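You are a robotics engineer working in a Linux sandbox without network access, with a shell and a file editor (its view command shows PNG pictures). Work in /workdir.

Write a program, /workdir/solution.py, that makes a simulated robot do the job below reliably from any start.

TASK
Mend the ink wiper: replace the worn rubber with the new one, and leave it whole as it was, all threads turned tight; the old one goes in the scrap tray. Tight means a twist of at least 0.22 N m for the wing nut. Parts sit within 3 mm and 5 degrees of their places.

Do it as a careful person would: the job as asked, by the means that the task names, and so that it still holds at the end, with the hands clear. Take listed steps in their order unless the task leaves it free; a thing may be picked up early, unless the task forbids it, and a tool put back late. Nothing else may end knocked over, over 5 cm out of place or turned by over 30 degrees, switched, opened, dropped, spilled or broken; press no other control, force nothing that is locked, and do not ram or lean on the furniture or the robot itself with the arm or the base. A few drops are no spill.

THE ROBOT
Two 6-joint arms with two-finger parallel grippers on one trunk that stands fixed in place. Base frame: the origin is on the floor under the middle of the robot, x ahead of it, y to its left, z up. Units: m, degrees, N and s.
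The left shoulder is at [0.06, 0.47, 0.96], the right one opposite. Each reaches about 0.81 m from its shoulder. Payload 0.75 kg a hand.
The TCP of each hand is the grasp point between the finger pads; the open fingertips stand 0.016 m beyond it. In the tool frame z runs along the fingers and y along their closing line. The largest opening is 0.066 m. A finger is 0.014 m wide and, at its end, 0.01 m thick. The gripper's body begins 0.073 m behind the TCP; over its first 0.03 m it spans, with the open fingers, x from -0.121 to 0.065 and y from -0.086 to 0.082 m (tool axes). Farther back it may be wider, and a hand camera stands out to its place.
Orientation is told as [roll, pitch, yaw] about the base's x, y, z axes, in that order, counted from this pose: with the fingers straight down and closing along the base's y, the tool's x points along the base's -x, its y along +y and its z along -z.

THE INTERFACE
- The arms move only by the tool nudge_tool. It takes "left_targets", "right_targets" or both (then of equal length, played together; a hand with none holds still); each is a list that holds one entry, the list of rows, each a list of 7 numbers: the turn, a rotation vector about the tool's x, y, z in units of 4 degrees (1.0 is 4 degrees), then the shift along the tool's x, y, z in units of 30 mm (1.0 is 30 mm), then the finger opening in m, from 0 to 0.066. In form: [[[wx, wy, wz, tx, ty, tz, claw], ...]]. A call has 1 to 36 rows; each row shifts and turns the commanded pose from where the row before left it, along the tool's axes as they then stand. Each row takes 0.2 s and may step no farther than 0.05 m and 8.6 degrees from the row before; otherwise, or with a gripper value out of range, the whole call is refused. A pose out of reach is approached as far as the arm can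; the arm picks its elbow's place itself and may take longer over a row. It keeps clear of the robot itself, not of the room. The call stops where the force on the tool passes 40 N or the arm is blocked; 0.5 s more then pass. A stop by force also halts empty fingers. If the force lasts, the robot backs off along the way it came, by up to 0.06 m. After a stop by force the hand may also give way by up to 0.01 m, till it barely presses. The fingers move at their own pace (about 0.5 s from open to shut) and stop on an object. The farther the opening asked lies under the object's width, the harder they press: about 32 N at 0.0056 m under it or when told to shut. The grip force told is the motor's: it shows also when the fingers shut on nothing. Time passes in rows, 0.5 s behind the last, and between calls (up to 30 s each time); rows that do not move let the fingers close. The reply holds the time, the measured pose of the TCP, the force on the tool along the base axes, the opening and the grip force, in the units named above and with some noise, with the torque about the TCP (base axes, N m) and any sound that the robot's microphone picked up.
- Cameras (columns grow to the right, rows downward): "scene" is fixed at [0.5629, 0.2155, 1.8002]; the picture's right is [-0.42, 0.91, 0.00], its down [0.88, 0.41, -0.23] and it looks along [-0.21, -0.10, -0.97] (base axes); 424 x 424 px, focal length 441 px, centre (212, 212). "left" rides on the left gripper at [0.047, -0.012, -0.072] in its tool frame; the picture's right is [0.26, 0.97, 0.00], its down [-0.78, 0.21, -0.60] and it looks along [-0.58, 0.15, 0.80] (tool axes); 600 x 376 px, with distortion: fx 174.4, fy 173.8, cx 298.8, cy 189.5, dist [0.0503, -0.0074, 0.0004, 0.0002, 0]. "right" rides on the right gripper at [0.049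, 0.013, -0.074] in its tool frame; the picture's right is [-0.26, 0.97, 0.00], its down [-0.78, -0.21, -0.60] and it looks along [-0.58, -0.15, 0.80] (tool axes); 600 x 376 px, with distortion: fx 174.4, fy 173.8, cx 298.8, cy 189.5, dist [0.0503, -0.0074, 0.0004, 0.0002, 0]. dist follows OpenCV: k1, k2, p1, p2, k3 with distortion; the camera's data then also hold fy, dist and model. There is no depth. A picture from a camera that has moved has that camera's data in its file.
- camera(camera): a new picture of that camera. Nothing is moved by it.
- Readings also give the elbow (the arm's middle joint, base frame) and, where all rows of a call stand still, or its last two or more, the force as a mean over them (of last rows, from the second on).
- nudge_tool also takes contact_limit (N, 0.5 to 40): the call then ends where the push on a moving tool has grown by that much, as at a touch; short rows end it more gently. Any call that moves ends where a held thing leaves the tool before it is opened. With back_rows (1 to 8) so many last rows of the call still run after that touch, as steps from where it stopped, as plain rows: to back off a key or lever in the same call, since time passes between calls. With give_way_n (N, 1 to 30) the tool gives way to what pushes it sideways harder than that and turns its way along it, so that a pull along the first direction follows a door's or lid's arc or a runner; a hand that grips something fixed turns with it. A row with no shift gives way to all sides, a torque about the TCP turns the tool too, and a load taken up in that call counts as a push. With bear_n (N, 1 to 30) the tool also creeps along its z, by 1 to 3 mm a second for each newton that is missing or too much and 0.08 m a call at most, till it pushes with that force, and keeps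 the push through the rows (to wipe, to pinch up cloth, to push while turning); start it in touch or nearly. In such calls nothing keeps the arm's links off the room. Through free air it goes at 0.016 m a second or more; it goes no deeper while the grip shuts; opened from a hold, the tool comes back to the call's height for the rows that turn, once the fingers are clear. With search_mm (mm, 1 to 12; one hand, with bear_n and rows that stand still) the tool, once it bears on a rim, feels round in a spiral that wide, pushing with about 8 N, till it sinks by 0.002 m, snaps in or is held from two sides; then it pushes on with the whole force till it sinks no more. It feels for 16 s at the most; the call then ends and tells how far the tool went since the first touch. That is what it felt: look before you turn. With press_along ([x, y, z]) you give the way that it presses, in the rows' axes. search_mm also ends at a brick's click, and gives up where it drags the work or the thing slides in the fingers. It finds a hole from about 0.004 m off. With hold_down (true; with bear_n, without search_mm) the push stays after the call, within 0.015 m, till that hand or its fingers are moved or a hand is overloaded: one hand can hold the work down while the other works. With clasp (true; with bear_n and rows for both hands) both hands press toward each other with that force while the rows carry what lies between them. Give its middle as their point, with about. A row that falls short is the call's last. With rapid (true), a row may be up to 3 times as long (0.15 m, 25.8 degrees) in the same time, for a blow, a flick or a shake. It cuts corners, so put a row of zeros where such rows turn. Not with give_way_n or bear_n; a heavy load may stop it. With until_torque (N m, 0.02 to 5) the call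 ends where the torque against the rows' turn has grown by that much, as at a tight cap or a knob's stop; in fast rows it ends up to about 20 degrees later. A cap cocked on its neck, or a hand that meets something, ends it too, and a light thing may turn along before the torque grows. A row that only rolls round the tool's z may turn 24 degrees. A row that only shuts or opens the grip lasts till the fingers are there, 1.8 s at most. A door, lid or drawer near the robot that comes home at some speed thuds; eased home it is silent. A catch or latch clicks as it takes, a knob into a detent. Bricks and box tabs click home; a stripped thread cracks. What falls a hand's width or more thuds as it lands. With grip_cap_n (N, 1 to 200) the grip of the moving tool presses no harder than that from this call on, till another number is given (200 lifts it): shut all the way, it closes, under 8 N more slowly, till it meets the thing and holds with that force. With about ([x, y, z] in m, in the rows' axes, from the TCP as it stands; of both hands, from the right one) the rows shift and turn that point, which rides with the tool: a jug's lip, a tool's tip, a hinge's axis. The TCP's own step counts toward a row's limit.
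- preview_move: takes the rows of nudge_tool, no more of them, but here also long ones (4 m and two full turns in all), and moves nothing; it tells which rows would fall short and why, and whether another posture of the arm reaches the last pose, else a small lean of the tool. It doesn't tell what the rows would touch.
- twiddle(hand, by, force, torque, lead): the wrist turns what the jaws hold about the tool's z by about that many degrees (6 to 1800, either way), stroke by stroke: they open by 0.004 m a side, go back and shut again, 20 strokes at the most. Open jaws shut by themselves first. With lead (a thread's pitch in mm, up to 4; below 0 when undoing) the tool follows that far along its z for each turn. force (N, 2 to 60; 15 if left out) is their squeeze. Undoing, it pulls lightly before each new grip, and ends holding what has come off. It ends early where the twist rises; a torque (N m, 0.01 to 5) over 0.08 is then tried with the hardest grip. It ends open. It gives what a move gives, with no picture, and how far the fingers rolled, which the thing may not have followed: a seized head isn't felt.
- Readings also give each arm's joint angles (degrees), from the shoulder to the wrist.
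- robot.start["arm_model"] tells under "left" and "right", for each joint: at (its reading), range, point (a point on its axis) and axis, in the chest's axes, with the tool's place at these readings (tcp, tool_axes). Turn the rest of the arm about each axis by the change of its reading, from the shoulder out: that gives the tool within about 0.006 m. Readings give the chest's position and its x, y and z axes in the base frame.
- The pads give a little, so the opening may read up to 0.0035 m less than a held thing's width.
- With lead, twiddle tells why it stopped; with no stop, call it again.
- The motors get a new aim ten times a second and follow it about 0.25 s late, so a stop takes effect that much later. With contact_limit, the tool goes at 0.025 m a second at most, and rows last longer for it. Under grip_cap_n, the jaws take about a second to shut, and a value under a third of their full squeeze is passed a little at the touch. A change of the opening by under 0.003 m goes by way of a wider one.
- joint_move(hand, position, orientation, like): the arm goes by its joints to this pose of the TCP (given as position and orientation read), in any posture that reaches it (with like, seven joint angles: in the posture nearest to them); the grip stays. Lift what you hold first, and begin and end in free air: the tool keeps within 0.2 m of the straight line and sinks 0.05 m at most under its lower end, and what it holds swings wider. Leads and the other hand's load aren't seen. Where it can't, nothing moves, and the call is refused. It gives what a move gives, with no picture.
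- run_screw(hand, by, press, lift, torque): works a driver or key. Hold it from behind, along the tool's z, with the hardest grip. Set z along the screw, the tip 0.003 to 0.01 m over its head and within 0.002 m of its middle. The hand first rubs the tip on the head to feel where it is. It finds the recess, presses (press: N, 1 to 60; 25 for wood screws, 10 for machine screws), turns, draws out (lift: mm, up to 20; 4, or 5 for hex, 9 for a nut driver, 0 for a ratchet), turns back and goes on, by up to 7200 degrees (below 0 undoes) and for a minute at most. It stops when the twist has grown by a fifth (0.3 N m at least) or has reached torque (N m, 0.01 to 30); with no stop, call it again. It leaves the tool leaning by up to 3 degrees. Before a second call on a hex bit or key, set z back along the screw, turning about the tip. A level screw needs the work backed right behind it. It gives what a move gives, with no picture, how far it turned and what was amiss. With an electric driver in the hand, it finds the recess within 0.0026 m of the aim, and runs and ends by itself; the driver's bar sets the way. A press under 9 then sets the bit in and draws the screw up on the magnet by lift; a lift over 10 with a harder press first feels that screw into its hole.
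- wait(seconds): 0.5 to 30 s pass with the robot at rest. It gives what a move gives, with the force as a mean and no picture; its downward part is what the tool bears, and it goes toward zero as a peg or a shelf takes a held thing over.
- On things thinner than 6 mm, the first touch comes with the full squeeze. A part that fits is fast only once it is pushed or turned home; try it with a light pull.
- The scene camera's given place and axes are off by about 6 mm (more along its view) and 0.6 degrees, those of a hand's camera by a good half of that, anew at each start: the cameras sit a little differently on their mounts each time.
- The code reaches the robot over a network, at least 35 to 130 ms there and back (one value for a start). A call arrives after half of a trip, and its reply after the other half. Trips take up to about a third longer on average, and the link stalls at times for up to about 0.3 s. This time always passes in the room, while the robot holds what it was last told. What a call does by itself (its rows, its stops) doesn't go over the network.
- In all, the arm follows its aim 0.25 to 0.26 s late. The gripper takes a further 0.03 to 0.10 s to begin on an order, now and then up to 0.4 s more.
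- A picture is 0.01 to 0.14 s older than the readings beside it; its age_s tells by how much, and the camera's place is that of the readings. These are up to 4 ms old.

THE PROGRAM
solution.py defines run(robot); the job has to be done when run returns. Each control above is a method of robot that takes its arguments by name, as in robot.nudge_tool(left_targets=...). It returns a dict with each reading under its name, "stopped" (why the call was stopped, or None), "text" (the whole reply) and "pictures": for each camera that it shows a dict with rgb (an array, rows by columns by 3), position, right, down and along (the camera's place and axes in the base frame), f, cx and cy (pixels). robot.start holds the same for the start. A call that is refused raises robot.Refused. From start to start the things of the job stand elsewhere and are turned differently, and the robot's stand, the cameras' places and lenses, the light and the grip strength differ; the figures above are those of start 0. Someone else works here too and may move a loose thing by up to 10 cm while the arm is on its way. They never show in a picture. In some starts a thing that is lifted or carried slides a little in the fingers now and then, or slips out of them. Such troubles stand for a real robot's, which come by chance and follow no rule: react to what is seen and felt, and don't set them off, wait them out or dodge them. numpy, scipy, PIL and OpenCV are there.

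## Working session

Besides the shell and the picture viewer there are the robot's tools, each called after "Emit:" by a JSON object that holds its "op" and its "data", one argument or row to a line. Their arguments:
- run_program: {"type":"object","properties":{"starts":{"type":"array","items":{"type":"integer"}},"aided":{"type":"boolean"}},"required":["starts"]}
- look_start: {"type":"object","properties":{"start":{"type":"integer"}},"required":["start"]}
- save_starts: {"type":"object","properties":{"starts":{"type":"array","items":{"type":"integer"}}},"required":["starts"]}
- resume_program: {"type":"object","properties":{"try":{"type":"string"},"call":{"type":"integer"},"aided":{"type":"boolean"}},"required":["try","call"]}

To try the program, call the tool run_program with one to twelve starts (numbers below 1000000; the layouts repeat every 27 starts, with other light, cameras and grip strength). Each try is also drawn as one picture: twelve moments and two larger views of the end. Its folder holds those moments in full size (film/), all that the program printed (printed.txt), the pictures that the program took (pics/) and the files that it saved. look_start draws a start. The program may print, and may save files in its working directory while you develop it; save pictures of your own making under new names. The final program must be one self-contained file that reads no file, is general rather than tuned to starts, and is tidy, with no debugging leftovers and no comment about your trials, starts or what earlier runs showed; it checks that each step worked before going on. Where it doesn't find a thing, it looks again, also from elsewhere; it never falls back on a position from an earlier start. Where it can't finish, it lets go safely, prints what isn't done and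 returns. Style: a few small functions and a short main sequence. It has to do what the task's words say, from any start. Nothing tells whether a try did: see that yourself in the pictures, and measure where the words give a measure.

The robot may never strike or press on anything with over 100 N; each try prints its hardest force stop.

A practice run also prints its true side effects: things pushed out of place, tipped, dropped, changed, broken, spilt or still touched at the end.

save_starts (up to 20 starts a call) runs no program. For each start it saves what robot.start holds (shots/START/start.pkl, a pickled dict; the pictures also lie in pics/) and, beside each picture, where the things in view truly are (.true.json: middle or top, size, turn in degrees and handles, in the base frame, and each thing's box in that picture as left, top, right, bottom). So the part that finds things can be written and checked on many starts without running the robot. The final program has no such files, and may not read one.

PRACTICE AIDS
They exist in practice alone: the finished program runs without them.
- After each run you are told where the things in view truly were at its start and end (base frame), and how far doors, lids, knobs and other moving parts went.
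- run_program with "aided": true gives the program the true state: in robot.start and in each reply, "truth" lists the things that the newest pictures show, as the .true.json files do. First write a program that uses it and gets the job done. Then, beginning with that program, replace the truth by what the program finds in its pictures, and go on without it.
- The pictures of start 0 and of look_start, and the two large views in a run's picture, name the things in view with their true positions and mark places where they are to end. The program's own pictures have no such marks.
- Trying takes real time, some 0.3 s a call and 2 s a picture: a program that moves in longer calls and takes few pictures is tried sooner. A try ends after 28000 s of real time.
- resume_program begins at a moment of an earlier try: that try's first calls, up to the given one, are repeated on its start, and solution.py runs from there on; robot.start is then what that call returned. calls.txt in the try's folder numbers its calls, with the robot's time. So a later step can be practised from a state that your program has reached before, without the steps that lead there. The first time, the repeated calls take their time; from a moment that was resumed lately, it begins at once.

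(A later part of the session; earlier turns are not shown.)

```bash
cd /workdir/dev; cat p2_vision.py p2b_fingers.py p2c_nut.py
```

```text
# ---------------------------------------------------------------- the parts, as boxes
# Each has x along its length, y toward the handle's grip, and its origin underneath, between the studs.

Box = namedtuple('Box', 'low high stuff radius hole', defaults=(0.0, 0.0))
BENCH = 0.75
STUD, STUD_TOP = 0.055, 0.033
BED, THICK = 0.010, 0.008
SEATED, FREE, PITCH = 0.026, 0.032, 0.001  # a nut's height when tight and when off its thread
HANDLE = [Box((-.09, -.0135, 0), (.09, .031, BED), 'wood'),
          Box((-.09, .014, BED), (-.02, .031, .018), 'wood'),
          Box((.02, .014, BED), (.09, .031, .018), 'wood'),
          Box((-.09, .031, 0), (.09, .061, .028), 'wood', radius=.005),
          *(Box((x - .003, -.003, BED), (x + .003, .003, STUD_TOP), 'stud') for x in (-STUD, STUD))]
WORN = [Box((-.09, -.0365, 0), (.09, .0135, THICK), 'worn')]
NEW = [Box((-.09, -.0365, 0), (.09, .0135, THICK), 'new', hole=.0035)]
BAR = [Box((-.09, -.013, 0), (.09, .013, THICK), 'steel', hole=.0035)]
NUT = [Box((-.016, -.016, 0), (.016, .016, .02), 'nut')]
HELD_NUT = [Box((-.008, -.008, 0), (.008, .008, .01), 'nut'), Box((-.017, -.003, .004), (.017, .003, .021), 'nut')]
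TRAY = [Box((-.115, -.055, 0), (.115, .055, .004), 'red'),
        *(Box((-.115, y - .002, 0), (.115, y + .002, .03), 'red') for y in (-.053, .053)),
        *(Box((x - .002, -.055, 0), (x + .002, .055, .03), 'red') for x in (-.113, .113))]
BOARD = [Box((-.11, -.08, 0), (.11, .08, .008), 'bench'),
         *(Box((x - .0055, -.053, .008), (x + .0055, .053, .018), 'ridge') for x in (-.076, .076))]
TABLE = [Box((-2, -2, -.01), (2, 2, 0), 'bench')]
RING = np.array([(np.cos(a), np.sin(a), 0) for a in np.arange(16) * np.pi / 8])
UNDRAWN = ('stud', 'nut')  # their boxes only hide what is behind them
# Rough colour of the top and of the sides.
COLOURS = {'bench': [(115, 112, 108)] * 2, 'wood': [(220, 155, 100), (120, 80, 45)],
           'worn': [(245, 150, 55), (140, 70, 20)], 'new': [(80, 165, 105), (40, 95, 58)],
           'steel': [(235, 230, 228), (115, 100, 90)], 'red': [(200, 80, 75), (130, 40, 40)],
           'ridge': [(240, 200, 150), (140, 100, 60)], 'stud': [(np.nan,) * 3] * 2, 'nut': [(200, np.nan, 40)] * 2}


def extent(box, degrees):
    """How wide and how high a box stands when it is tilted about its length."""
    return (np.abs(turn('x', degrees)[:3, :3]) @ np.subtract(box.high, box.low))[1:]


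def placed(boxes, x=0, y=0, z=0):
    return [b._replace(low=np.add(b.low, (x, y, z)), high=np.add(b.high, (x, y, z))) for b in boxes]


# ---------------------------------------------------------------- pictures


class View:
    """A picture with its lens, and with the camera's place in the base frame."""

    def __init__(self, picture):
        self.rgb = picture['rgb'].astype(np.float32)
        self.focal = np.array([picture['f'], picture.get('fy', picture['f'])])
        self.centre = np.array([picture['cx'], picture['cy']])
        self.dist = np.array(picture.get('dist', np.zeros(5)), float)
        axes = np.array([picture['right'], picture['down'], picture['along']]).T
        self.pose = frame(Rotation.from_matrix(axes).as_matrix(), picture['position'])
        self.clear = np.ones(self.rgb.shape[:2], np.float32)

    def pixels(self, points):
        """Where points of the base frame show."""
        p = apply(inv(self.pose), points)
        x, y = (p[..., i] / np.maximum(p[..., 2], 1e-3) for i in (0, 1))
        k1, k2, p1, p2, k3 = self.dist
        r = np.minimum(x * x + y * y, 6)
        g = 1 + r * (k1 + r * (k2 + r * k3))
        bent = [x * g + 2 * p1 * x * y + p2 * (r + 2 * x * x), y * g + p1 * (r + 2 * y * y) + 2 * p2 * x * y]
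        return np.stack(bent, -1) * self.focal + self.centre

    def rays(self, pixels):
        lens = np.array([[self.focal[0], 0, self.centre[0]], [0, self.focal[1], self.centre[1]], [0, 0, 1]])
        flat = cv2.undistortPointsIter(np.asarray(pixels, float).reshape(-1, 1, 2), lens, self.dist,
                                       None, None, (cv2.TERM_CRITERIA_COUNT, 12, 0)).reshape(-1, 2)
        return unit(np.c_[flat, np.ones(len(flat))] @ self.pose[:3, :3].T)

    def on_plane(self, pixels, plane):
        """Where these pixels lie on the x-y plane of a frame, in that frame."""
        eye, rays = apply(inv(plane), self.pose[:3, 3]), self.rays(pixels) @ plane[:3, :3]
        return eye - rays * (eye[2] / rays[:, 2:])

    def shows(self, pixels):
        return sample(self.clear, pixels) > .99


def sample(image, pixels):
    if image.ndim == 3:
        return np.stack([sample(image[..., c], pixels) for c in range(image.shape[2])], -1)
    return map_coordinates(image, [pixels[..., 1], pixels[..., 0]], order=1)


def cast(bodies, eye, rays):
    """The distance at which each ray meets a box of these (boxes, pose) pairs, and the colour there."""
    far = np.full(len(rays), np.inf)
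    colour = np.tile(np.array(COLOURS['bench'][0], float), (len(rays), 1))
    for boxes, pose in bodies:
        start, ways = apply(inv(pose), eye), rays @ pose[:3, :3] + 1e-12
        for box in boxes:
            a = (np.add(box.low, .3 * box.radius) - start) / ways
            b = (np.subtract(box.high, .3 * box.radius) - start) / ways
            entry = np.minimum(a, b)
            near = entry.max(1)
            hit = (near > 0) & (near < np.maximum(a, b).min(1)) & (near < far)
            far[hit] = near[hit]
            (top, side), face = np.array(COLOURS[box.stuff], float), entry.argmax(1)[hit]
            upward = -np.sign(ways[hit, face]) * pose[2, face]
            colour[hit] = side + np.maximum(upward, 0)[:, None] * (top - side)
            x, y, _ = (start + ways * near[:, None]).T
            colour[hit & (np.hypot(np.abs(x) - STUD, y) < box.hole)] = 40
    return far, colour


def box_edges(box, eye, spacing):
    """Points along the edges of a box that face the eye, each with its edge's direction."""
    corners = np.array([np.add(box.low, box.radius), np.subtract(box.high, box.radius)])
    faces = np.array([eye < corners[0], eye > corners[1]])
    for x in (-STUD, STUD) if box.hole else ():
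        yield np.c_[RING * box.hole + (x, 0, box.high[2]), np.roll(RING, 4, 0)]
    for axis in range(3):
        i, j = (axis + 1) % 3, (axis + 2) % 3
        along = np.arange(corners[0, axis] + .002, corners[1, axis] - .0015, spacing / (1 if axis == 0 else 2))
        for a, b in ((0, 0), (0, 1), (1, 0), (1, 1)):
            seen = int(faces[a, i]) + int(faces[b, j])
            if seen == 0 or (seen == 2 and box.radius) or not len(along):
                continue
            points, way, out = np.zeros((len(along), 3)), np.eye(3)[axis], np.zeros(3)
            points[:, axis], points[:, i], points[:, j] = along, corners[a, i], corners[b, j]
            out[i], out[j] = 2 * a - 1, 2 * b - 1
            side = unit(np.cross(way, points[0] - eye))
            yield np.c_[points + box.radius * side * np.sign(side @ out), np.tile(way, (len(along), 1))]


def across(view, points, ways):
    """The pixels of edge points, and the direction across each edge in the picture."""
    pixels = view.pixels(points)
    run = unit(view.pixels(points + 1e-4 * ways) - pixels)
    return pixels, np.c_[run[:, 1], -run[:, 0]]


def expected_edges(view, boxes, pose, others):
    """A body's visible edge points with their edges' directions, the change of colour across each, and its weight."""
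    eye, bodies = view.pose[:3, 3], [(boxes, pose), *others]
    found = np.vstack([np.c_[e, np.full(len(e), box.radius)] for box in boxes if box.stuff not in UNDRAWN
                       for e in box_edges(box, apply(inv(pose), eye), .003)])
    points = apply(pose, found[:, :3])
    pixels, normals = across(view, points, found[:, 3:6] @ pose[:3, :3].T)
    distance = np.linalg.norm(points - eye, axis=1)
    free = cast(bodies, eye, unit(points - eye))[0] > distance - .002 - found[:, 6]
    free &= view.shows(pixels - 3 * normals) & view.shows(pixels + 3 * normals)
    slack = (.5 * found[:, 6] * view.focal[0] / distance)[free, None]  # a rounded edge lies off its box's
    found, pixels, normals = found[free], pixels[free], normals[free]
    if not len(found):
        return found, normals, np.zeros((0, 3)), np.zeros(0)
    a, b, c, d = (cast(bodies, eye, view.rays(pixels + (k + np.sign(k) * slack) * normals))[1]
                  for k in (-3, -1.2, 1.2, 3))
    keep = np.abs(c - b).sum(1) > 40
    alone = np.where(np.abs(a - b).sum(1) + np.abs(d - c).sum(1) < 1, 1, .4)
    return found[keep], normals[keep], (c - b)[keep], alone[keep]


def snap(view, pixels, normals, change, reach):
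    """The offset from each pixel to the likeliest step of the expected kind, and whether there is one."""
    probe = change - .8 * change.mean(1, keepdims=True)
    probe /= (probe * change).sum(1, keepdims=True)
    steps = np.arange(-reach - 2, reach + 2.01, .5)
    profile = (sample(view.rgb, pixels[:, None] + normals[:, None] * steps[:, None]) * probe[:, None]).sum(2)
    rise, steps = profile[:, 4:] - profile[:, :-4], steps[2:-2]
    peak = (rise[:, 1:-1] >= rise[:, :-2]) & (rise[:, 1:-1] > rise[:, 2:])
    score = np.where(peak, rise[:, 1:-1] * np.exp(-.5 * (steps[1:-1] / reach) ** 2), 0)
    n, k = np.arange(len(pixels)), score.argmax(1) + 1
    a, b, c = rise[n, k - 1], rise[n, k], rise[n, k + 1]
    offset = steps[k] + .25 * (a - c) / np.minimum(a - 2 * b + c, -1e-9)
    return offset, (score.max(1) > .12) & view.shows(pixels + normals * offset[:, None])


def settle(misses, scatter, weights, scale, x):
    """Robust least squares for a small twist x, kept near zero by its likely scatter."""
    for _ in range(4):
        miss = misses(x)
        slope = np.stack([(misses(x + d) - miss) / 1e-6 for d in 1e-6 * np.eye(len(x))], 1)
        w = weights / (1 + (miss / scale) ** 2) ** 2 / max(scale, 1) ** 2
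        normal = slope.T @ (slope * w[:, None]) + np.diag(1 / np.square(scatter))
        x = x - np.linalg.solve(normal, slope.T @ (w * miss) + x / np.square(scatter))
    return x, misses(x)


Fit = namedtuple('Fit', 'pose share count')
# How far a body may be off its guess, along and about its axes; its height and tilt are known more or less well.
UNSURE, FAIR, SURE = ((.01, .01, z, tilt, tilt, .1) for z, tilt in ((.01, .1), (.003, .015), (.0006, .003)))
LYING, IN_GRIP = (.01, .01, .01, .02, .1, .1), (.006, .002, .003, .04, .1, .02)


def fit_edges(view, boxes, guess, others, scatter):
    """Refine a body's pose by its edges; share tells how many were met, of those along it and across it alike."""
    x = np.zeros(6)
    for reach in (8, 8, 6, 4, 3, 2, 2):
        edges, normals, change, alone = expected_edges(view, boxes, guess @ twist(x), others)
        points, lengthwise = edges[:, :3], edges[:, 3] == 1
        if len(points) < 12:
            return Fit(guess, 0, 0)
        pixels = view.pixels(apply(guess @ twist(x), points))
        offset, met = snap(view, pixels, normals, change, reach)
        pixels += normals * offset[:, None]
        x, miss = settle(lambda v: ((view.pixels(apply(guess @ twist(v), points)) - pixels) * normals).sum(1),
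                         scatter, met * alone, reach / 2.5, x)
    good = met & (np.abs(miss) < 1)
    shares = [np.average(good[kind], weights=alone[kind]) if kind.sum() > 5 else .3
              for kind in (lengthwise, ~lengthwise)]
    return Fit(guess @ twist(x), np.mean(shares), int(good.sum()))


def plan(view, plane, half, grain):
    """The picture as seen from straight above a plane (rows along its y), and where it is known."""
    x, y = np.meshgrid(*(np.arange(-h, h + grain / 2, grain) for h in np.broadcast_to(half, 2)))
    points = apply(plane, np.stack([x, y, 0 * x], -1))
    pixels = view.pixels(points)
    ahead = unit(points - view.pose[:3, 3]) @ view.pose[:3, 2] > .4
    return sample(view.rgb, pixels), view.shows(pixels) & ahead


def kinds(rgb, known, grain):
    """Masks of the colours that matter, judged against the grey of the bench."""
    level = rgb.mean(-1)
    dull = known & (np.ptp(rgb, axis=-1) < .3 * level) & (level > 30) & (level < 200)
    grey = np.median(rgb[dull], 0) if dull.sum() > 30 else np.full(3, 110.)
    r, g, b = np.moveaxis(rgb * grey.mean() / grey, -1, 0)
    warm = (r - b > .2 * r + 8) & (g - b > .28 * (r - b)) & (r > .9 * g)
    ground = cv2.morphologyEx(r, cv2.MORPH_OPEN, np.ones((int(.011 / grain) * 2 + 1,) * 2))
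    masks = {'ridge': (r > 1.2 * ground + 8) & (r > 1.05 * b) & (g > .72 * r) & (g < 1.05 * r),
             'wood': warm, 'worn': warm * np.where(b < .38 * r, 1, .6), 'new': g - np.maximum(r, .9 * b) > .14 * g + 4,
             'red': (r - b > .25 * r + 8) & ~warm & (r > 1.3 * g),
             'steel': (level > min(1.35 * grey.mean(), 225)) & (np.abs(r - b) < .2 * r + 8) & (g < 1.1 * r)}
    return {name: 1. * mask * known for name, mask in masks.items()}


def stencil(boxes, degrees, grain):
    """For each stuff, where a turned body shows it from above; 'rim' is a band around the body."""
    n = int(.125 / grain)
    x, y = np.meshgrid(*[np.arange(-n, n + 1) * grain] * 2)
    p = np.stack([x, y], -1) @ turn('z', degrees)[:2, :2]
    tops, rim = {}, np.zeros(x.shape, bool)
    for box in sorted(boxes, key=lambda b: b.high[2]):
        outside = np.maximum(box.low[:2] - p, p - box.high[:2]).max(-1)
        tops = {stuff: mask & (outside > 0) for stuff, mask in tops.items()}
        tops[box.stuff] = tops.get(box.stuff, False) | (outside <= 0)
        rim |= outside < .01
    return tops, rim & ~np.any(list(tops.values()), 0)


def search(view, boxes, plane, reach, swing, grain=.002):
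    """Slide and turn a body's outline over a plane to where the colours match; the pose and the match."""
    boxes = [b for b in boxes if b.stuff not in (*UNDRAWN, 'bench')]
    height = max(b.high[2] for b in boxes) - .002
    rgb, known = plan(view, plane @ shift(z=height), np.add(reach, int(.125 / grain) * grain), grain)
    masks, best = kinds(rgb, known, grain), (-np.inf, None)
    coloured = np.max([masks[b.stuff] for b in boxes if b.stuff != 'steel'] or [masks['steel']], 0) == 1
    for degrees in np.arange(-swing, swing + .5, min(swing / 4, 4)):
        tops, rim = stencil(boxes, degrees, grain)
        layers = [(masks[stuff] - known * (masks[stuff] + masks['new'] == 0), top) for stuff, top in tops.items()]
        layers.append((-1. * coloured, rim))
        score = sum(cv2.matchTemplate(a.astype(np.float32), b.astype(np.float32), cv2.TM_CCORR) for a, b in layers)
        row, column = np.unravel_index(score.argmax(), score.shape)
        x, y = (np.array([column, row]) - (np.array(score.shape[::-1]) - 1) / 2) * grain
        match = score.max() / sum(top.sum() for top in tops.values())
        if match > best[0]:
            best = match, plane @ shift(x, y) @ turn('z', degrees)
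    return best[1], best[0]


def leaning(view, boxes, level):
    """Poses in which a strip that shows about at this level pose may stand on the bench and lean on something."""
    middle, eye = shift(*np.add(*boxes[0][:2]) / 2), view.pose[:3, 3]
    ray = (level @ middle)[:3, 3] - eye
    for tilt in (32, -32, 55, -55, 80, -80):
        height = BENCH + extent(boxes[0], tilt)[1] / 2
        plane = shift(*eye + ray * (height - eye[2]) / ray[2]) @ turn('xz', (tilt, heading(level))) @ inv(middle)
        pose = search(view, boxes, plane, .03, 4)[0]
        yield right_way_round(view, pose) if boxes is NEW else pose


def right_way_round(view, pose):
    """Of the two ways that a rubber may lie in its outline, the one that has its holes on the dark spots."""
    level = cv2.GaussianBlur(view.rgb[..., 1], (0, 0), .7)
    patch = np.vstack([RING * r for r in (0, .002, .004, .006)])

    def darkness(way):
        around = [sample(level, view.pixels(apply(way, patch + (x, 0, THICK)))) + 1 for x in (-STUD, STUD)]
        return sum(1 - a.min() / np.median(a[-16:]) for a in around if a.min() > 1)

    return max(pose, pose @ shift(y=NEW[0].low[1] + NEW[0].high[1]) @ turn('z', 180), key=darkness)
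# ---------------------------------------------------------------- the fingers in the hand's own pictures
# Points of one finger in the tool frame, in mm, with y counted from its pad.

FINGER_EDGES = [((-.8, 0, 16), (6.8, 0, 16), (0, 0, 1), 8),  # from, to, outward, samples
                ((-2.8, .2, 13.7), (-22.4, 5.5, -41.5), (-1, 0, 0), 24),
                ((8.4, 2.8, 13.8), (13.5, 13.9, -11.5), (1, 0, 0), 14)]
FINGER_HULLS = [[(-2.5, 0, 16.5), (8.5, 0, 16.5), (8.5, 2.5, 16.5), (14, 15, -11), (-23, 5, -42), (-23, 20, -42),
                 (15, 0, -30), (15, 20, -30)],
                [(x, y, z) for y in (14, 46) for x, z in ((5, -12), (14, -16), (18, -23), (19, -31), (-23, -45))],
                [(x, y, z) for y in (0, 46) for x, z in ((15, -30), (-23, -42), (-23, -75), (15, -58))]]


def both_fingers(points, width):
    points = np.asarray(points) / 1000 + (0, .508 * width - .0001, 0)
    return points, points * (1, -1, 1)


def finger_edges(view, width):
    """Outline points of the fingers, their pixels, and the outward directions there (view in the tool frame)."""
    line = np.vstack([np.linspace(a, b, n) for a, b, _, n in FINGER_EDGES])
    ways = np.vstack([np.tile(np.subtract(b, a), (n, 1)) for a, b, _, n in FINGER_EDGES])
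    outward = np.vstack([np.tile(out, (n, 1)) for _, _, out, n in FINGER_EDGES * 2])
    points = np.vstack(both_fingers(line, width))
    pixels, normals = across(view, points, unit(np.vstack([ways, ways * (1, -1, 1)])))
    sense = np.sign(((view.pixels(points + 1e-4 * outward) - pixels) * normals).sum(1, keepdims=True))
    return points, pixels, normals * sense


def find_mount(shots, told):
    """The camera's true pose on the hand, from (view, finger opening) pairs; and the share of edges met."""
    offsets = np.stack(np.meshgrid(*[np.arange(-.0135, .014, .0015)] * 3), -1).reshape(-1, 1, 3)
    score = 0
    for view, width in shots:
        view.pose = told
        points, _, normals = finger_edges(view, width)
        level, pixels = np.log(cv2.GaussianBlur(view.rgb.max(2), (0, 0), 1.5) + 20), view.pixels(points - offsets)
        score += np.minimum(sample(level, pixels + 3 * normals) - sample(level, pixels - 3 * normals), .5).sum(1)
    guess, x = shift(*offsets[score.argmax(), 0]) @ told, np.zeros(6)
    for reach in (5, 4, 3, 2, 2):
        marks, met = [], []
        for view, width in shots:
            view.pose = guess @ twist(x)
            points, pixels, normals = finger_edges(view, width)
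            offset, seen = snap(view, pixels, normals, np.full((len(points), 3), 70.), reach)
            pixels += normals * offset[:, None]
            marks.append((view, points, pixels, normals))
            met.extend(seen & (sample(view.rgb, pixels - 2.5 * normals).max(1) < 120))
        x, miss = settle(lambda v: np.concatenate([((w.pixels(apply(w.pose @ inv(guess @ twist(v)), p)) - q) * n).sum(1)
                                                   for w, p, q, n in marks]),
                         np.repeat([.004, .006], 3), 4. * np.array(met), reach / 4, x)
    return guess @ twist(x), np.mean(np.array(met) & (np.abs(miss) < .7))


def mask_fingers(view, tool, width):
    for hull in FINGER_HULLS:
        for points in both_fingers(hull, width):
            cv2.fillConvexPoly(view.clear, cv2.convexHull(view.pixels(apply(tool, points)).round().astype(np.int32)), 0)
# ---------------------------------------------------------------- a wing nut, by its outline
# Its origin is under the hub, and its x runs along the wings.

WING = np.array([(r, y, z) for r, z in ((4, 4.5), (7, 8), (11, 20), (16, 18.7), (16, 12), (13.6, 7.7))
                 for y in (-1.5, 1.5)]) / 1000
NUT_HULLS = [np.vstack([RING * .0073 + (0, 0, z) for z in (.0016, .0092)]), WING, WING * (-1, 1, 1)]
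NUT_HOLE = RING * .0024 + (0, 0, .008)


def grid(shape):
    return np.mgrid[:shape[0], :shape[1]][::-1].reshape(2, -1).T


def brass(view, pose, reach, others):
    """Around a place: the corner pixel, and +1 where brass shows, -1 where not, 0 where that cannot be told."""
    around = view.pixels(apply(pose, np.vstack([RING * (reach + .024) + (0, 0, z) for z in (-.004, .028)])))
    low = np.clip(around.min(0), 0, np.subtract(view.clear.shape[::-1], 8)).astype(int)
    high = np.clip(around.max(0), low + 8, view.clear.shape[::-1]).astype(int)
    window = np.s_[low[1]:high[1], low[0]:high[0]]
    r, g, b = np.moveaxis(view.rgb[window], -1, 0)
    yellow = np.log((np.minimum(r, g) + 100) / (b + 100))
    behind = cast(others, view.pose[:3, 3], view.rays(grid(r.shape) + low))[1].reshape(*r.shape, 3)
    wood, orange = (cv2.dilate(1. * (behind[..., 0] > k * behind[..., 2]), np.ones((5, 5))) > 0 for k in (1.5, 4))
    plain, votes = (view.clear[window] > 0) & ~orange, np.zeros(r.shape, np.float32)
    for region, usual in ((plain & ~wood, 0), (plain & wood, .2)):
        peak = np.sort(yellow * (plain if usual else region), None)[-int(min(nut_area(view, pose), r.size) / 2)]
        ground = np.percentile(yellow[region], 40) if region.sum() > 200 else usual
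        strength = (yellow[region] - ground) / np.clip(peak - ground, .16, .45)
        votes[region] = np.clip((strength - .5) / .3, np.where(g[region] > 245, -.3, -1), 1)
    size = int(.011 * view.focal[0] / gap(view.pose, pose)) * 2 + 1  # a patch that this disc fits into is no nut
    disc = cv2.getStructuringElement(cv2.MORPH_ELLIPSE, (size, size))
    votes[cv2.dilate(cv2.erode(np.uint8(votes > 0), disc, borderValue=0), disc, iterations=2) > 0] = -.3
    return low, votes


def nut_outline(view, pose, low, shape, zoom=1):
    image = np.zeros(shape, np.uint8)
    for hull, ink in (*((h, 1) for h in NUT_HULLS), (NUT_HOLE, 0)):
        corners = ((view.pixels(apply(pose, hull)) - low + .5) * zoom - .5) * 16
        cv2.fillConvexPoly(image, cv2.convexHull(corners.round().astype(np.int32)), ink, shift=4)
    return image


def nut_area(view, pose):
    return max(nut_outline(view, pose, view.pixels(pose[:3, 3]) - 60, (484, 484), 4).sum() / 16, 2)


def halo(outline):
    """A band around an outline."""
    inner, outer = (cv2.dilate(outline, np.ones((size, size))) for size in (3, 13))
    return np.float32(outer - inner)


def fit_nut(view, guess, reach, swing, others, free=(0, 1, 5)):
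    """Slide and turn a nut on its plane, then trim the free parts of its pose; share tells how well it matches.

    A nut that is sought afar must lie on a surface that shows, and brass-like colour around it counts against it.
    """
    (low, votes), eye, afar = brass(view, guess, reach, others), view.pose[:3, 3], reach > .01
    spots = np.vstack([view.on_plane(grid(votes.shape) + low, guess), np.zeros(3)])
    spots = spots[np.hypot(*spots[:, :2].T) <= reach]
    if afar:
        ways = apply(guess, spots) - eye
        surface = cast([(TABLE, shift(z=BENCH)), *others], eye, unit(ways))[0]
        spots = spots[np.abs(surface - np.linalg.norm(ways, axis=1)) < .005]
    if not len(spots):
        return Fit(guess, 0, 0)
    pixels, (top, start) = view.pixels(apply(guess, spots)) - low, (-np.inf, guess)
    for degrees in np.arange(-swing, swing + 1, 10):
        outline = nut_outline(view, guess @ turn('z', degrees), view.pixels(guess[:3, 3]) - 60, (121, 121))
        score = cv2.filter2D(votes, -1, np.float32(outline), borderType=cv2.BORDER_CONSTANT)
        score = sample(score - afar * cv2.filter2D(np.maximum(votes, 0), -1, halo(outline)), pixels)
        if score.max() > top:
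            top, start = score.max(), guess @ shift(*spots[score.argmax()]) @ turn('z', degrees)
    fine = cv2.resize(votes, None, fx=4, fy=4)

    def overlap(v):
        return (fine * nut_outline(view, start @ twist(v), low, fine.shape, 4)).sum() / 16

    x, steps = np.zeros(6), np.diag([.001] * 3 + [.08] * 3)[list(free)]
    top = overlap(x)
    for size in (2, 2, 1, 1, 1, .5, .5, .25, .25, .12, .12):
        for step in np.vstack([steps, -steps]) * size:
            if (value := overlap(x + step)) > top:
                top, x = value, x + step
    top -= afar * (np.maximum(votes, 0) * halo(nut_outline(view, start @ twist(x), low, votes.shape))).sum()
    return Fit(start @ twist(x), top / nut_area(view, start @ twist(x)), top)
```

```bash
cd /workdir/dev; cat final.sh mkdev.sh sub.py lg.sh plansim2.py z_log.py; ls /workdir/runs | tail -14
```

```text
#!/bin/bash
cd /workdir/dev; python - <<'P'
names='p1_base p2_vision p2b_fingers p2c_nut p3_arm p4_bench p5_plan p6_job p7_nuts p8_main'.split()
open('../solution.py','w').write('\n\n\n'.join(open(n+'.py').read().strip('\n') for n in names)+'\n')
P
python -m py_compile ../solution.py; python lint.py; wc -l ../solution.py; awk 'length>125' ../solution.py | wc -l
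#!/bin/bash
# usage: mkdev.sh [resume state file or -] [detail 0/1] [extra files]
cd /workdir/dev; r=${1:--}; [ "$r" = - ] && echo "RESUME=None" > z_cfg.py || echo "RESUME='/workdir/runs/$r'" > z_cfg.py; echo "DETAIL=${2:-0}" >> z_cfg.py
./mk.sh p1_base.py p2_vision.py p2b_fingers.py p2c_nut.py p3_arm.py p4_bench.py p5_plan.py p6_job.py p7_nuts.py p8_main.py z_cfg.py z_log.py "${@:3}"; python lint.py
def sub(f,*pairs):
    s=open(f).read()
    for a,b in pairs:
        assert s.count(a)>=1,(f,a)
        s=s.replace(a,b)
    open(f,'w').write(s)
def between(f,a,b,new):
    s=open(f).read(); i=s.index(a); j=s.index(b,i) if b else len(s)
    open(f,'w').write(s[:i]+new+s[j:])
#!/bin/bash
# usage: lg.sh run_start from to [width] [exclude-regex]
awk '{$1=$1};1' /workdir/runs/$1/log.txt | sed -E 's/ d\[[^]]*\]//; s/ b\[[^]]*\]//; s/ +/ /g; s/\[ /[/g; s/ \]/]/g; s/\.([] ])/\1/g' | sed -E "s#^(c?[0-9]+) c([0-9]+)#\1 c\2 #" | cut -d" " -f2- | awk -v a=$2 -v b=$3 '{c=substr($1,2)+0} c>=a && c<=b' | grep -vE "${5:-XXXX}" | cut -c1-${4:-150}
"""Offline run of the planning from real first states. usage: plansim2.py seed jig chaos [layouts...]"""
exec(open('/workdir/dev/dbg.py').read())
for f in ('p6_job.py','p7_nuts.py','p8_main.py'): exec(open('/workdir/dev/'+f).read())
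import time
cv2.setNumThreads(1)
INIT=pickle.load(open('init.pkl','rb')); ims=[]; seed=int(sys.argv[1]); JIG=float(sys.argv[2]); CHAOS=float(sys.argv[3]); LAYS=list(map(int,sys.argv[4:]))
Arm.go=lambda *a,**k:None
POOL=[pickle.load(open(i['state'],'rb'))['arms'] for i in INIT if 'state5.' not in i['state']]
class R:
    class Refused(Exception): pass
def noise(d=.002,a=1.2): return shift(*rng.normal(0,d,2))@turn('z',rng.normal(0,a))
def draw(b,p,c): cv2.drawContours(im,cv2.findContours((relief([(b.shape(p),p.pose)],0)>BENCH).astype(np.uint8),1,1)[0],-1,c,2)
def tag(p): return {'wiper':'W','worn rubber':'old','new rubber':'new','clamp bar':'bar','wing nut':'nut'}[p.name]
class Sim(Job):
    def true_up(self,w):
        b=self.bench
        for p,d in zip(b.parts,S['parts']): p.__dict__.update(pickle.loads(pickle.dumps(d)))
        for a,d in zip(self.arms,S['arms']): a.__dict__.update(d); a.skew0=POOL[rng.integers(len(POOL))][int(a.side=='right')]['skew']; a.offset=a.offset+rng.normal(0,.004,3)*(1,1,0)
        b.edge=S['edge']; b.chart(v); self.true_new=I['new']
        for p in (b.wiper,b.tray)+((b.new,) if I['new'][2,3]<BENCH+.003 and abs(I['new'][2,1])+abs(I['new'][2,0])<.04 else ()):
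            old=p.pose
            if p is b.new: continue
            g=b.rests(p,np.array([flat(old,BENCH)@noise(JIG,JIG*500) for _ in range(20)]),.003)
            if len(g) and JIG: p.pose=g[0]
        im[b.clutter]=im[b.clutter]//2+np.array([120,0,0],np.uint8)
    def survey(self,*s):
        for a in self.arms:
            if hasattr(a,'skew0'): a.skew=turn('xy',rng.normal(0,1,2))[:3,:3]@a.skew0
    def examine(self,p):
        b=self.bench
        if p is b.new and self.true_new is not None: p.pose,self.true_new=self.true_new,None
        if p.seat is not None and not p.mounted and rng.random()<CHAOS and p is not b.worn:
            g=b.rests(p,np.array([shift(*rng.uniform(-.07,.07,2))@flat(p.pose,BENCH)@noise(0,20) for _ in range(30)]),.002)
            if len(g): p.pose=g[0]; out.append('(moved)')
        return min(self.arms,key=lambda a:gap(shift(*a.shoulder),b.place(p)))
    def retire(self,*a): pass
    def free_hands(self): pass
    def lower(self): pass
    def topple(self,arm,part): push_over(self.bench,arm,part); part.pose=flat(part.pose,BENCH); out.append('TOPPLE')
    def take(self,arm,part,grip):
        if part is self.bench.new: self.true_new=None
        part.pose=self.bench.place(part); part.mounted=False; arm.held,arm.hold=part,inv(grip.pose)@noise(.001,.7); out.append(f'{tag(part)}:{arm.side[0]}{grip.cost:.1f}')
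        arm.read=frame(arm.skew.T@(part.pose@grip.pose)[:3,:3],(part.pose@grip.pose)[:3,3]-arm.offset)
    def lay(self,arm,goal):
        p=arm.held
        if p is self.bench.wiper: out[-1]+=f'({gap(goal,p.pose)*1000:.0f},{angle(goal,p.pose):.0f})'
        p.pose=goal@noise(); arm.held=None; draw(self.bench,p,{'W':(0,255,255),'old':(0,128,255),'new':(0,255,0)}.get(tag(p),(255,255,255)))
    def seat(self,arm): arm.held.mounted=True; arm.held=None; out[-1]+='S'
    start_nut=seat
    def approach(self,nut,*a):
        arm=min(self.arms,key=lambda a:nut_effort(a,self.bench.place(nut))); e=nut_effort(arm,self.bench.place(nut))
        if np.isinf(e): raise NoWay('a wing nut is out of reach')
        return arm,e
    def unscrew(self,nut):
        arm,e=self.approach(nut); self.take(arm,nut,min((g for g,in NUT_GRIPS[:2]),key=lambda g:abs(arm.roll_for(self.bench.place(nut)@g.pose)))); out[-1]=f'U{arm.side[0]}{e:.1f}'
    def run_down(self,nut): arm,e=self.approach(nut); out[-1]+=f'{arm.side[0]}{e:.1f}'
    def tighten(self,nut): nut.tight=True
    def withdraw(self):
        b=self.bench; out.append(f'home {gap(b.wiper.pose,self.home)*1000:.0f},{angle(b.wiper.pose,self.home):.0f}')
        for p in b.parts:
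            if not p.mounted: draw(b,p,(255,0,255))
exec(open('simhook.py').read())
Job=Sim; _print=print
def print(*a):
    t=' '.join(map(str,a)).replace('Beginning again: ','!').replace('there is no way to move the ','noway ').replace('The wiper is mended.','OK')[:40]
    out.append(t)
for seed,(k,I) in product(range(seed,seed+99),enumerate(INIT)):
    if LAYS and I['layout'] not in LAYS or 'state5.' in I['state'] and I['layout'] not in (5,7,9): continue
    S=pickle.load(open(I['state'],'rb')); rng=np.random.default_rng(k+100*seed); r=R(); r.start=S['start']; out=[]; t=time.time()
    v=load(I['scene'])
    im=np.clip(plan(v,MAP,MAP_HALF,MAP_GRAIN)[0][:,:,::-1],0,255).astype(np.uint8).copy()
    run(r); _print(f"{seed}_{k} L{I['layout']}",'GOOD' if 'OK' in out else 'FAIL',sum(o[0]=='!' for o in out),len([o for o in out if o[0] not in '!(']),' '.join(out),f'[{time.time()-t:.0f}s]',flush=True)
    if 'OK' not in out: cv2.imwrite(f'simfail_{seed}_{k}.png',im[::-1])
# ---- development logging (not part of the final program)
import pickle, functools, time as _time, traceback
np.set_printoptions(suppress=True,linewidth=220,precision=1)
LOG=open('log.txt','w'); DEPTH=[0]; J=[None]; SHOTS=[]; SENDS=[]; CALLS=[0]; TRUTH={}; LAST=[None]; CLOCK=[0]
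def six(T): return np.r_[T[:3,3]*1000,np.degrees(rotvec(T))].round(1)
def log(*a): LOG.write(f'{CLOCK[0]:4.0f} c{CALLS[0]:<4d} '+' '*DEPTH[0]+' '.join(map(str,a))+'\n'); LOG.flush()
def nm(x): return x.side if isinstance(x,Arm) else x.name+('' if x.boxes is not NUT else str(int(x.seat[0,3]>0))) if isinstance(x,Part) else f'g{x.cost:.1f}' if isinstance(x,Grip) else str(x) if isinstance(x,(int,float,bool)) else getattr(x,'__name__','')
def tpose(t):
    dy={'wiper handle':None,'worn rubber':.0115,'new rubber':.0115}.get(t['name'],0)
    return shift(*t['centre'])@turn('z',t['yaw'])@shift(y=dy or 0)
def trs(*names): return ' '.join(f"{t['name'].split()[0]}{(np.array(t['centre'])*1000).round(1)}y{t.get('yaw')}t{t.get('tilt')}" for n in names for t in TRUTH.get(n,[]))
class Spy:
    def __init__(s,r): s.r=r; s.start=SAVED['start'] if RESUME else r.start; s.Refused=r.Refused
    def __getattr__(s,k):
        f=getattr(s.r,k)
        def g(**kw):
            CALLS[0]+=1; rep=f(**kw); LAST[0]=rep; CLOCK[0]=rep.get('t',CLOCK[0])
            if rep.get('truth'):
                for n in {t['name'] for t in rep['truth']}: TRUTH[n]=[t for t in rep['truth'] if t['name']==n]
            if rep.get('stopped'): log('STOP',rep['stopped'][:110])
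            for l in rep.get('text','').split('\n'):
                if 'sound' in l or 'heard' in l: log('SOUND',l[:100])
            return rep
        return g
def traced(cls,name,after=None,before=True):
    f=getattr(cls,name)
    @functools.wraps(f)
    def g(self,*a,**k):
        if before: log(name,*[nm(x) for x in a]); DEPTH[0]+=1
        try: r=f(self,*a,**k)
        except Trouble as e:
            if not getattr(e,'told',0): log('TROUBLE',e); e.told=1
            raise
        finally: DEPTH[0]-=before
        if after: log(name,'->',after(self,r,*a))
        return r
    setattr(cls,name,g)
for n in 'survey take topple lay seat examine unscrew start_nut run_down tighten approach poise free_hands'.split(): traced(Job,n)
_persist=Job.persist
def persist(self,step,part,ahead=()):
    J[0]=self; STEP[0]+=1
    if RESUME and STEP[0]==1:
        for p,q in zip(self.bench.parts,SAVED['first']): p.pose=q
    if STEP[0]==2: FIRST.extend(p.pose for p in self.bench.parts)
    if RESUME and STEP[0]<SAVED['step']: return
    if RESUME and STEP[0]==SAVED['step']:
        for p,d in zip(self.bench.parts,SAVED['parts']): p.__dict__.update(d)
        for a,d in zip(self.arms,SAVED['arms']): a.__dict__.update(d)
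        self.bench.edge=SAVED['edge']; CALLS[0]=SAVED['call']
    pickle.dump(dict(step=STEP[0],call=CALLS[0],edge=self.bench.edge,first=FIRST,start={k:v for k,v in self.robot.start.items() if k!='truth'},parts=[{k:getattr(p,k) for k in('pose','seat','mounted','lost')} for p in self.bench.parts],arms=[{k:getattr(a,k) for k in('skew','offset','bias','mount','adrift','command','opening','q','read','width')} for a in self.arms]),open(f'state{CALLS[0]}.pkl','wb'))
    log('=====',step.__name__,nm(part)); return _persist(self,step,part,ahead)
Job.persist=persist
STEP=[0]; FIRST=[]; SAVED=pickle.load(open(RESUME,'rb')) if RESUME else None
def plain(x): return [plain(y) for y in x] if isinstance(x,(list,tuple)) else {k:plain(v) for k,v in x.items()} if isinstance(x,dict) else x
FIT=[None]
_fe,_fn=fit_edges,fit_nut
def fit_edges(*a,**k): f=_fe(*a,**k); FIT.append(f); return f
def fit_nut(*a,**k): f=_fn(*a,**k); FIT.append(f); return f
def best():
    fs=[f for f in FIT if f]; FIT.clear()
    if not fs: return ''
    f=max(fs,key=lambda f:f.share*f.count); return f's{f.share:.2f} n{f.count:.0f} k{len(fs)}'
_locate=Bench.locate
def locate(self,view,part,others,*a):
    FIT.clear(); SHOTS[-1]['fits'].append(('locate',part.name,self.shape(part),part.pose,others,view.pose))
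    f=_locate(self,view,part,others,*a); p=f.pose; k=len(FIT); FIT.clear()
    SHOTS[-1]['found'].append((self.shape(part),p,view.pose)); log('locate',nm(part),six(inv(part.pose)@p),f's{f.share:.2f} n{f.count:.0f} k{k}',*([six(p)[[0,1,2,5]],trs(part.name)] if part is not self.wiper else [])); return f
Bench.locate=locate
_regard=Job.regard
def regard(self,arm,view):
    FIT.clear(); h=arm.hold; SHOTS[-1]['fits'].append(('regard',arm.held.name,self.bench.shape(arm.held),arm.pose@h,self.others(arm,arm.held),view.pose))
    try: _regard(self,arm,view)
    finally:
        SHOTS[-1]['found'].append((self.bench.shape(arm.held),arm.pose@arm.hold,view.pose))
        log('regard',six(inv(h)@arm.hold),best(),'rel',six(inv(self.bench.wiper.pose)@arm.pose@arm.hold),'true',rel(arm.held))
Job.regard=regard
def rel(part):
    if 'wiper handle' not in TRUTH or part.name not in TRUTH: return ''
    w=TRUTH['wiper handle'][0]; W=shift(*w['centre'][:2],BENCH)@turn('z',w['yaw'])@shift(y=-.02375)
    return ' '.join(f"{six(inv(W)@tpose(t))[[0,1,2,5]]}t{t['tilt']}" for t in TRUTH[part.name])
traced(Job,'size_up',lambda s,r,arm,nut,*d: f'{six(nut.seat)[[2,5]]} fit z {(FIT[-1].pose[2,3]-BENCH)*1000:.1f} s{FIT[-1].share:.2f} true {rel(nut)}',False)
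traced(Job,'wind',lambda s,r,arm,nut,*a: f'{r} roll {arm.roll:.0f} z {nut.seat[2,3]*1000:.1f} w{arm.width*1000:.1f} T{arm.reply[arm.side+"_torque"][2]} F{arm.reply[arm.side+"_wrist_force"]}',False)
traced(Job,'close_on',lambda s,r,arm,*a: f'w{arm.width*1000:.1f}',False) if 0 else None
traced(Job,'comes_off',lambda s,r,arm,nut: f'{r} {six(inv(s.bench.wiper.pose)@nut.pose)} true {rel(nut)}',False)
traced(Bench,'relate',lambda s,r,v,p: f'{p.mounted} {six(inv(s.wiper.pose)@p.pose)} true {rel(p)}',False)
traced(Job,'perch',lambda s,r,arm,stud: f'{r} hold {six(inv(arm.hold))}',False)
traced(Job,'let_go',lambda s,r,arm: '',False)
_let=Job.let_go
def let_go(self,arm):
    log('release lead',round(arm.roll-np.degrees(arm.command[5]),2),'T',arm.reply[arm.side+'_torque'][2],'F',arm.reply[arm.side+'_wrist_force'],'w',arm.width); _let.__wrapped__(self,arm)
Job.let_go=let_go
_close=Job.close_on
def close_on(self,arm,part,width):
    try: _close(self,arm,part,width)
    finally:
        if not (part.boxes is NUT and part.mounted and width>.01 and arm.held): log('closed',f'w{arm.width*1000:.1f}',six(inv(self.bench.place(part))@arm.pose)[:3])
Job.close_on=close_on
_creep=Arm.creep
def creep(self,target,pace=.003):
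    z=self.pose[2,3]; r=_creep(self,target,pace); log('creep',f'{(z-BENCH)*1000:.1f}>{(self.pose[2,3]-BENCH)*1000:.1f} of {(target[2,3]-BENCH)*1000:.1f}','TOUCH' if r else '',(self.miss(target)*(1000,1000,57)).round(1),f'tilt{np.degrees(np.arccos(min(1,self.pose[:3,2]@target[:3,2]))):.1f} b{np.degrees(self.bias[1:3]).round(2).tolist()}'); return r
Arm.creep=creep
_look=Arm.look
def look(self):
    v=_look(self); SHOTS.append(dict(call=CALLS[0],side=self.side,tool=self.pose,mount=self.mount,width=self.width,fits=[],found=[],truth=LAST[0].get('truth'))); return v
Arm.look=look
_fm=find_mount
def find_mount(shots,told):
    m,s=_fm(shots,told); log('mount',six(inv(told)@m),round(s,2)); return m,s
traced(Job,'true_up',lambda s,r,w: ' '.join(f'{six(frame(a.skew,a.offset))}' for a in s.arms)+f' board {six(s.bench.board.pose)[[0,1,5]]} {trs("spares board")} edge {s.bench.edge:.3f}',False)
_wl=wiper_leg
def wiper_leg(bench,arms,cost):
    r=_wl(bench,arms,cost)
    if r: log('wiper_leg',nm(r.arm),nm(r.grip),six(inv(bench.wiper.pose)@r.goal))
    return r
_nl=next_leg
def next_leg(bench,arms,part,park=False,*a):
    if a: log('tight spots')
    r=_nl(bench,arms,part,park,*a); log('leg',nm(r.arm),nm(r.grip),six(r.goal)[[0,1,2,5]],r.last); return r
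_upd=Bench.update
def update(self,view,parts):
    old=[p.pose for p in parts]; m=_upd(self,view,parts)
    for p,o in zip(parts,old):
        if p.pose is not o: log('update',nm(p),six(p.pose)[[0,1,2,5]],trs(p.name))
    if m: log('missing',*map(nm,m))
    return m
Bench.update=update
_send=Arm.send
def send(self,commands,opening=None,**o):
    r=_send(self,commands,opening,**o); import sys
    SENDS.append(dict(call=CALLS[0],t=CLOCK[0],by=sys._getframe(1).f_code.co_name,side=self.side,command=self.command,q=self.q,J=self.forward(self.q)[1],F=self.reply[self.side+'_wrist_force'],T=self.reply[self.side+'_torque'],load=self.load,sag=self.sag(self.q),bias=self.bias.copy(),z=self.pose[2,3],held=self.held.name if self.held else ''))
    if DETAIL and self.pose[2,3]<BENCH+.065 and J[0]:
        import sys; w=TRUTH['wiper handle'][0]
        log('  .',sys._getframe(1).f_code.co_name,((self.pose[:3,3]-(0,0,BENCH))*1000).round(1),'lean',(self.pose[:2,2]*57.3).round(1),f'r{self.roll:.0f} w{self.width*1000:.0f} lead',np.degrees(self.command-self.q).round(2).tolist(),'F',self.reply[self.side+'_wrist_force'],'W',(np.array(w['centre'])*1000).round(1),w['yaw'],w['tilt'])
    return r
Arm.send=send
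_run=run
def run(robot):
    t=_time.time()
    try: _run(Spy(robot))
    except KeyboardInterrupt: pass
    except Exception: log(traceback.format_exc()[-900:]); print('crashed')
    log('END real',round(_time.time()-t)); pickle.dump(plain(SHOTS),open('shots.pkl','wb')); pickle.dump(SENDS,open('sends.pkl','wb'))
036_start319
036_start329
036_start331
036_start333
037_start275
037_start304
037_start306
037_start315
037_start319
037_start329
037_start342
037_start356
037_start358
037_start360
```

```bash
cd /workdir/dev; grep -nE "=====|TROUBLE|leg |wiper_leg" /workdir/runs/037_start306/log.txt | awk '{$1=$1};1' | cut -c1-130 | head -70; echo; grep -nE "=====|TROUBLE|leg |wiper_leg" /workdir/runs/037_start275/log.txt | awk '{$1=$1};1' | cut -c1-130 | head -90; cat simhook.py; cat an93.py
```

```text
1: 0 c0 ===== true_up wiper
12: 42 c26 ===== put_by wing nut0
14: 42 c27 wiper_leg left g3.8 [84.4 -8.9 0. 0. 0. 40. ]
17: 49 c29 wiper_leg left g3.8 [84.4 -8.6 0. 0. 0. 40. ]
86: 286 c232 leg left g0.0 [460.9 480. 750. 0. ] False
94: 308 c250 ===== put_by wing nut1
96: 311 c253 wiper_leg left g4.8 [-72.2 -35.8 0. 0. 0. 8. ]
99: 317 c255 wiper_leg left g4.8 [-68.5 -45.9 0. 0. 0. 16. ]
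171: 580 c498 leg left g0.0 [580.9 360. 758. 0. ] False
179: 604 c517 ===== put_by clamp bar
183: 613 c522 leg left g1.1 [625.9 165. 750. 0. ] False
192: 645 c556 leg left g1.1 [625.9 165. 750. 0. ] False
200: 676 c581 ===== remove worn rubber
202: 680 c584 wiper_leg left g1.1 [99.3 11.7 0. 0. 0. 8. ]
205: 685 c586 wiper_leg left g1.1 [109.3 12.6 0. 0. 0. 8. ]
221: 745 c641 leg right g0.8 [ 570.2 -188.9 758. 166.7] True
230: 778 c677 leg right g0.8 [ 570.2 -188.9 758. 166.7] True
239: 808 c704 ===== fit new rubber
244: 818 c709 leg left g1.0 [439. 10.9 760. -88.8] True
253: 847 c742 leg left g0.3 [439. 10.9 760. -88.8] True
259: 859 c748 TROUBLE the left arm cannot reach [0.4 0. 0.8]
263: 868 c759 leg left g0.3 [439.5 13.7 760. -88.7] True
269: 872 c763 TROUBLE the left arm cannot reach [0.4 0. 0.8]
275: 884 c776 leg left g0.3 [440. 13.1 760. -88.6] True
281: 888 c780 TROUBLE the left arm cannot reach [0.4 0. 0.8]
287: 900 c793 leg left g0.3 [439.9 12.4 760. -88.4] True
293: 904 c797 TROUBLE the left arm cannot reach [0.4 0. 0.8]
299: 916 c810 leg left g0.3 [440.5 12.1 760. -88.4] True
305: 920 c814 TROUBLE the left arm cannot reach [0.4 0. 0.8]

1: 0 c0 ===== true_up wiper
12: 40 c26 ===== put_by wing nut0
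70: 252 c203 leg left g0.0 [476.9 390. 758. 135. ] False
78: 282 c222 ===== put_by wing nut1
80: 286 c225 wiper_leg left g1.1 [-50.6 -6.4 0. 0. 0. 8. ]
83: 291 c227 wiper_leg left g1.1 [-50.6 -6.3 0. 0. 0. 8. ]
93: 338 c278 TROUBLE something holds the left hand back
97: 367 c311 TROUBLE something holds the left hand back
101: 400 c349 TROUBLE something holds the left hand back
105: 435 c389 TROUBLE something holds the left hand back
109: 470 c427 TROUBLE something holds the left hand back
113: 505 c467 TROUBLE something holds the left hand back
121: 548 c511 wiper_leg left g0.5 [-45.5 20.8 0. 0. 0. -16. ]
124: 554 c513 wiper_leg left g0.5 [-55.7 22.4 0. 0. 0. -8. ]
196: 821 c755 leg left g0.0 [431.9 30. 750. 0. ] False
204: 843 c776 ===== put_by clamp bar
208: 853 c781 leg left g1.1 [551.9 0. 750. -30. ] False
217: 884 c814 leg left g1.1 [566.9 15. 750. -15. ] False
225: 918 c843 ===== remove worn rubber
239: 957 c863 leg left g1.1 [443.4 150. 750. -90. ] False
243: 957 c863 leg left g1.1 [443.4 150. 750. -90. ] False
260:1006 c892 TROUBLE the fingers met something over the new rubber
274:1053 c920 leg left g0.8 [651.8 155.8 750. -60. ] False
275:1053 c920 leg left g0.8 [651.8 155.8 750. -60. ] False

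exec(open('/workdir/dev/dbg.py').read())
# chart on many runs
import os
runs=sys.argv[1:]
ims=[]
for r in runs:
    d=glob.glob('/workdir/runs/'+r)[0]
    f=sorted(glob.glob(d+'/state*.pkl'),key=lambda p:int(p.split('state')[-1][:-4]))[1]; S=pickle.load(open(f,'rb'))
    b=Bench()
    for p,dd in zip(b.parts,S['parts']): p.__dict__.update(dd)
    b.edge=S['edge']
    sc=sorted(glob.glob(d+'/pics/*_scene.png'),key=lambda p:int(p.split('/')[-1].split('_')[0]))
    v=load(sc[2]); b.chart(v)
    im=np.clip(plan(v,MAP,MAP_HALF,MAP_GRAIN)[0][:,:,::-1],0,255).astype(np.uint8).copy()
    cv2.drawContours(im,cv2.findContours(b.clutter.astype(np.uint8),1,1)[0],-1,(255,0,255),1)
    im=np.ascontiguousarray(np.rot90(im[::-1],1)); cv2.putText(im,r[-8:],(5,20),0,.6,(0,255,255),2); ims.append(im)
sheet(ims,3)
```

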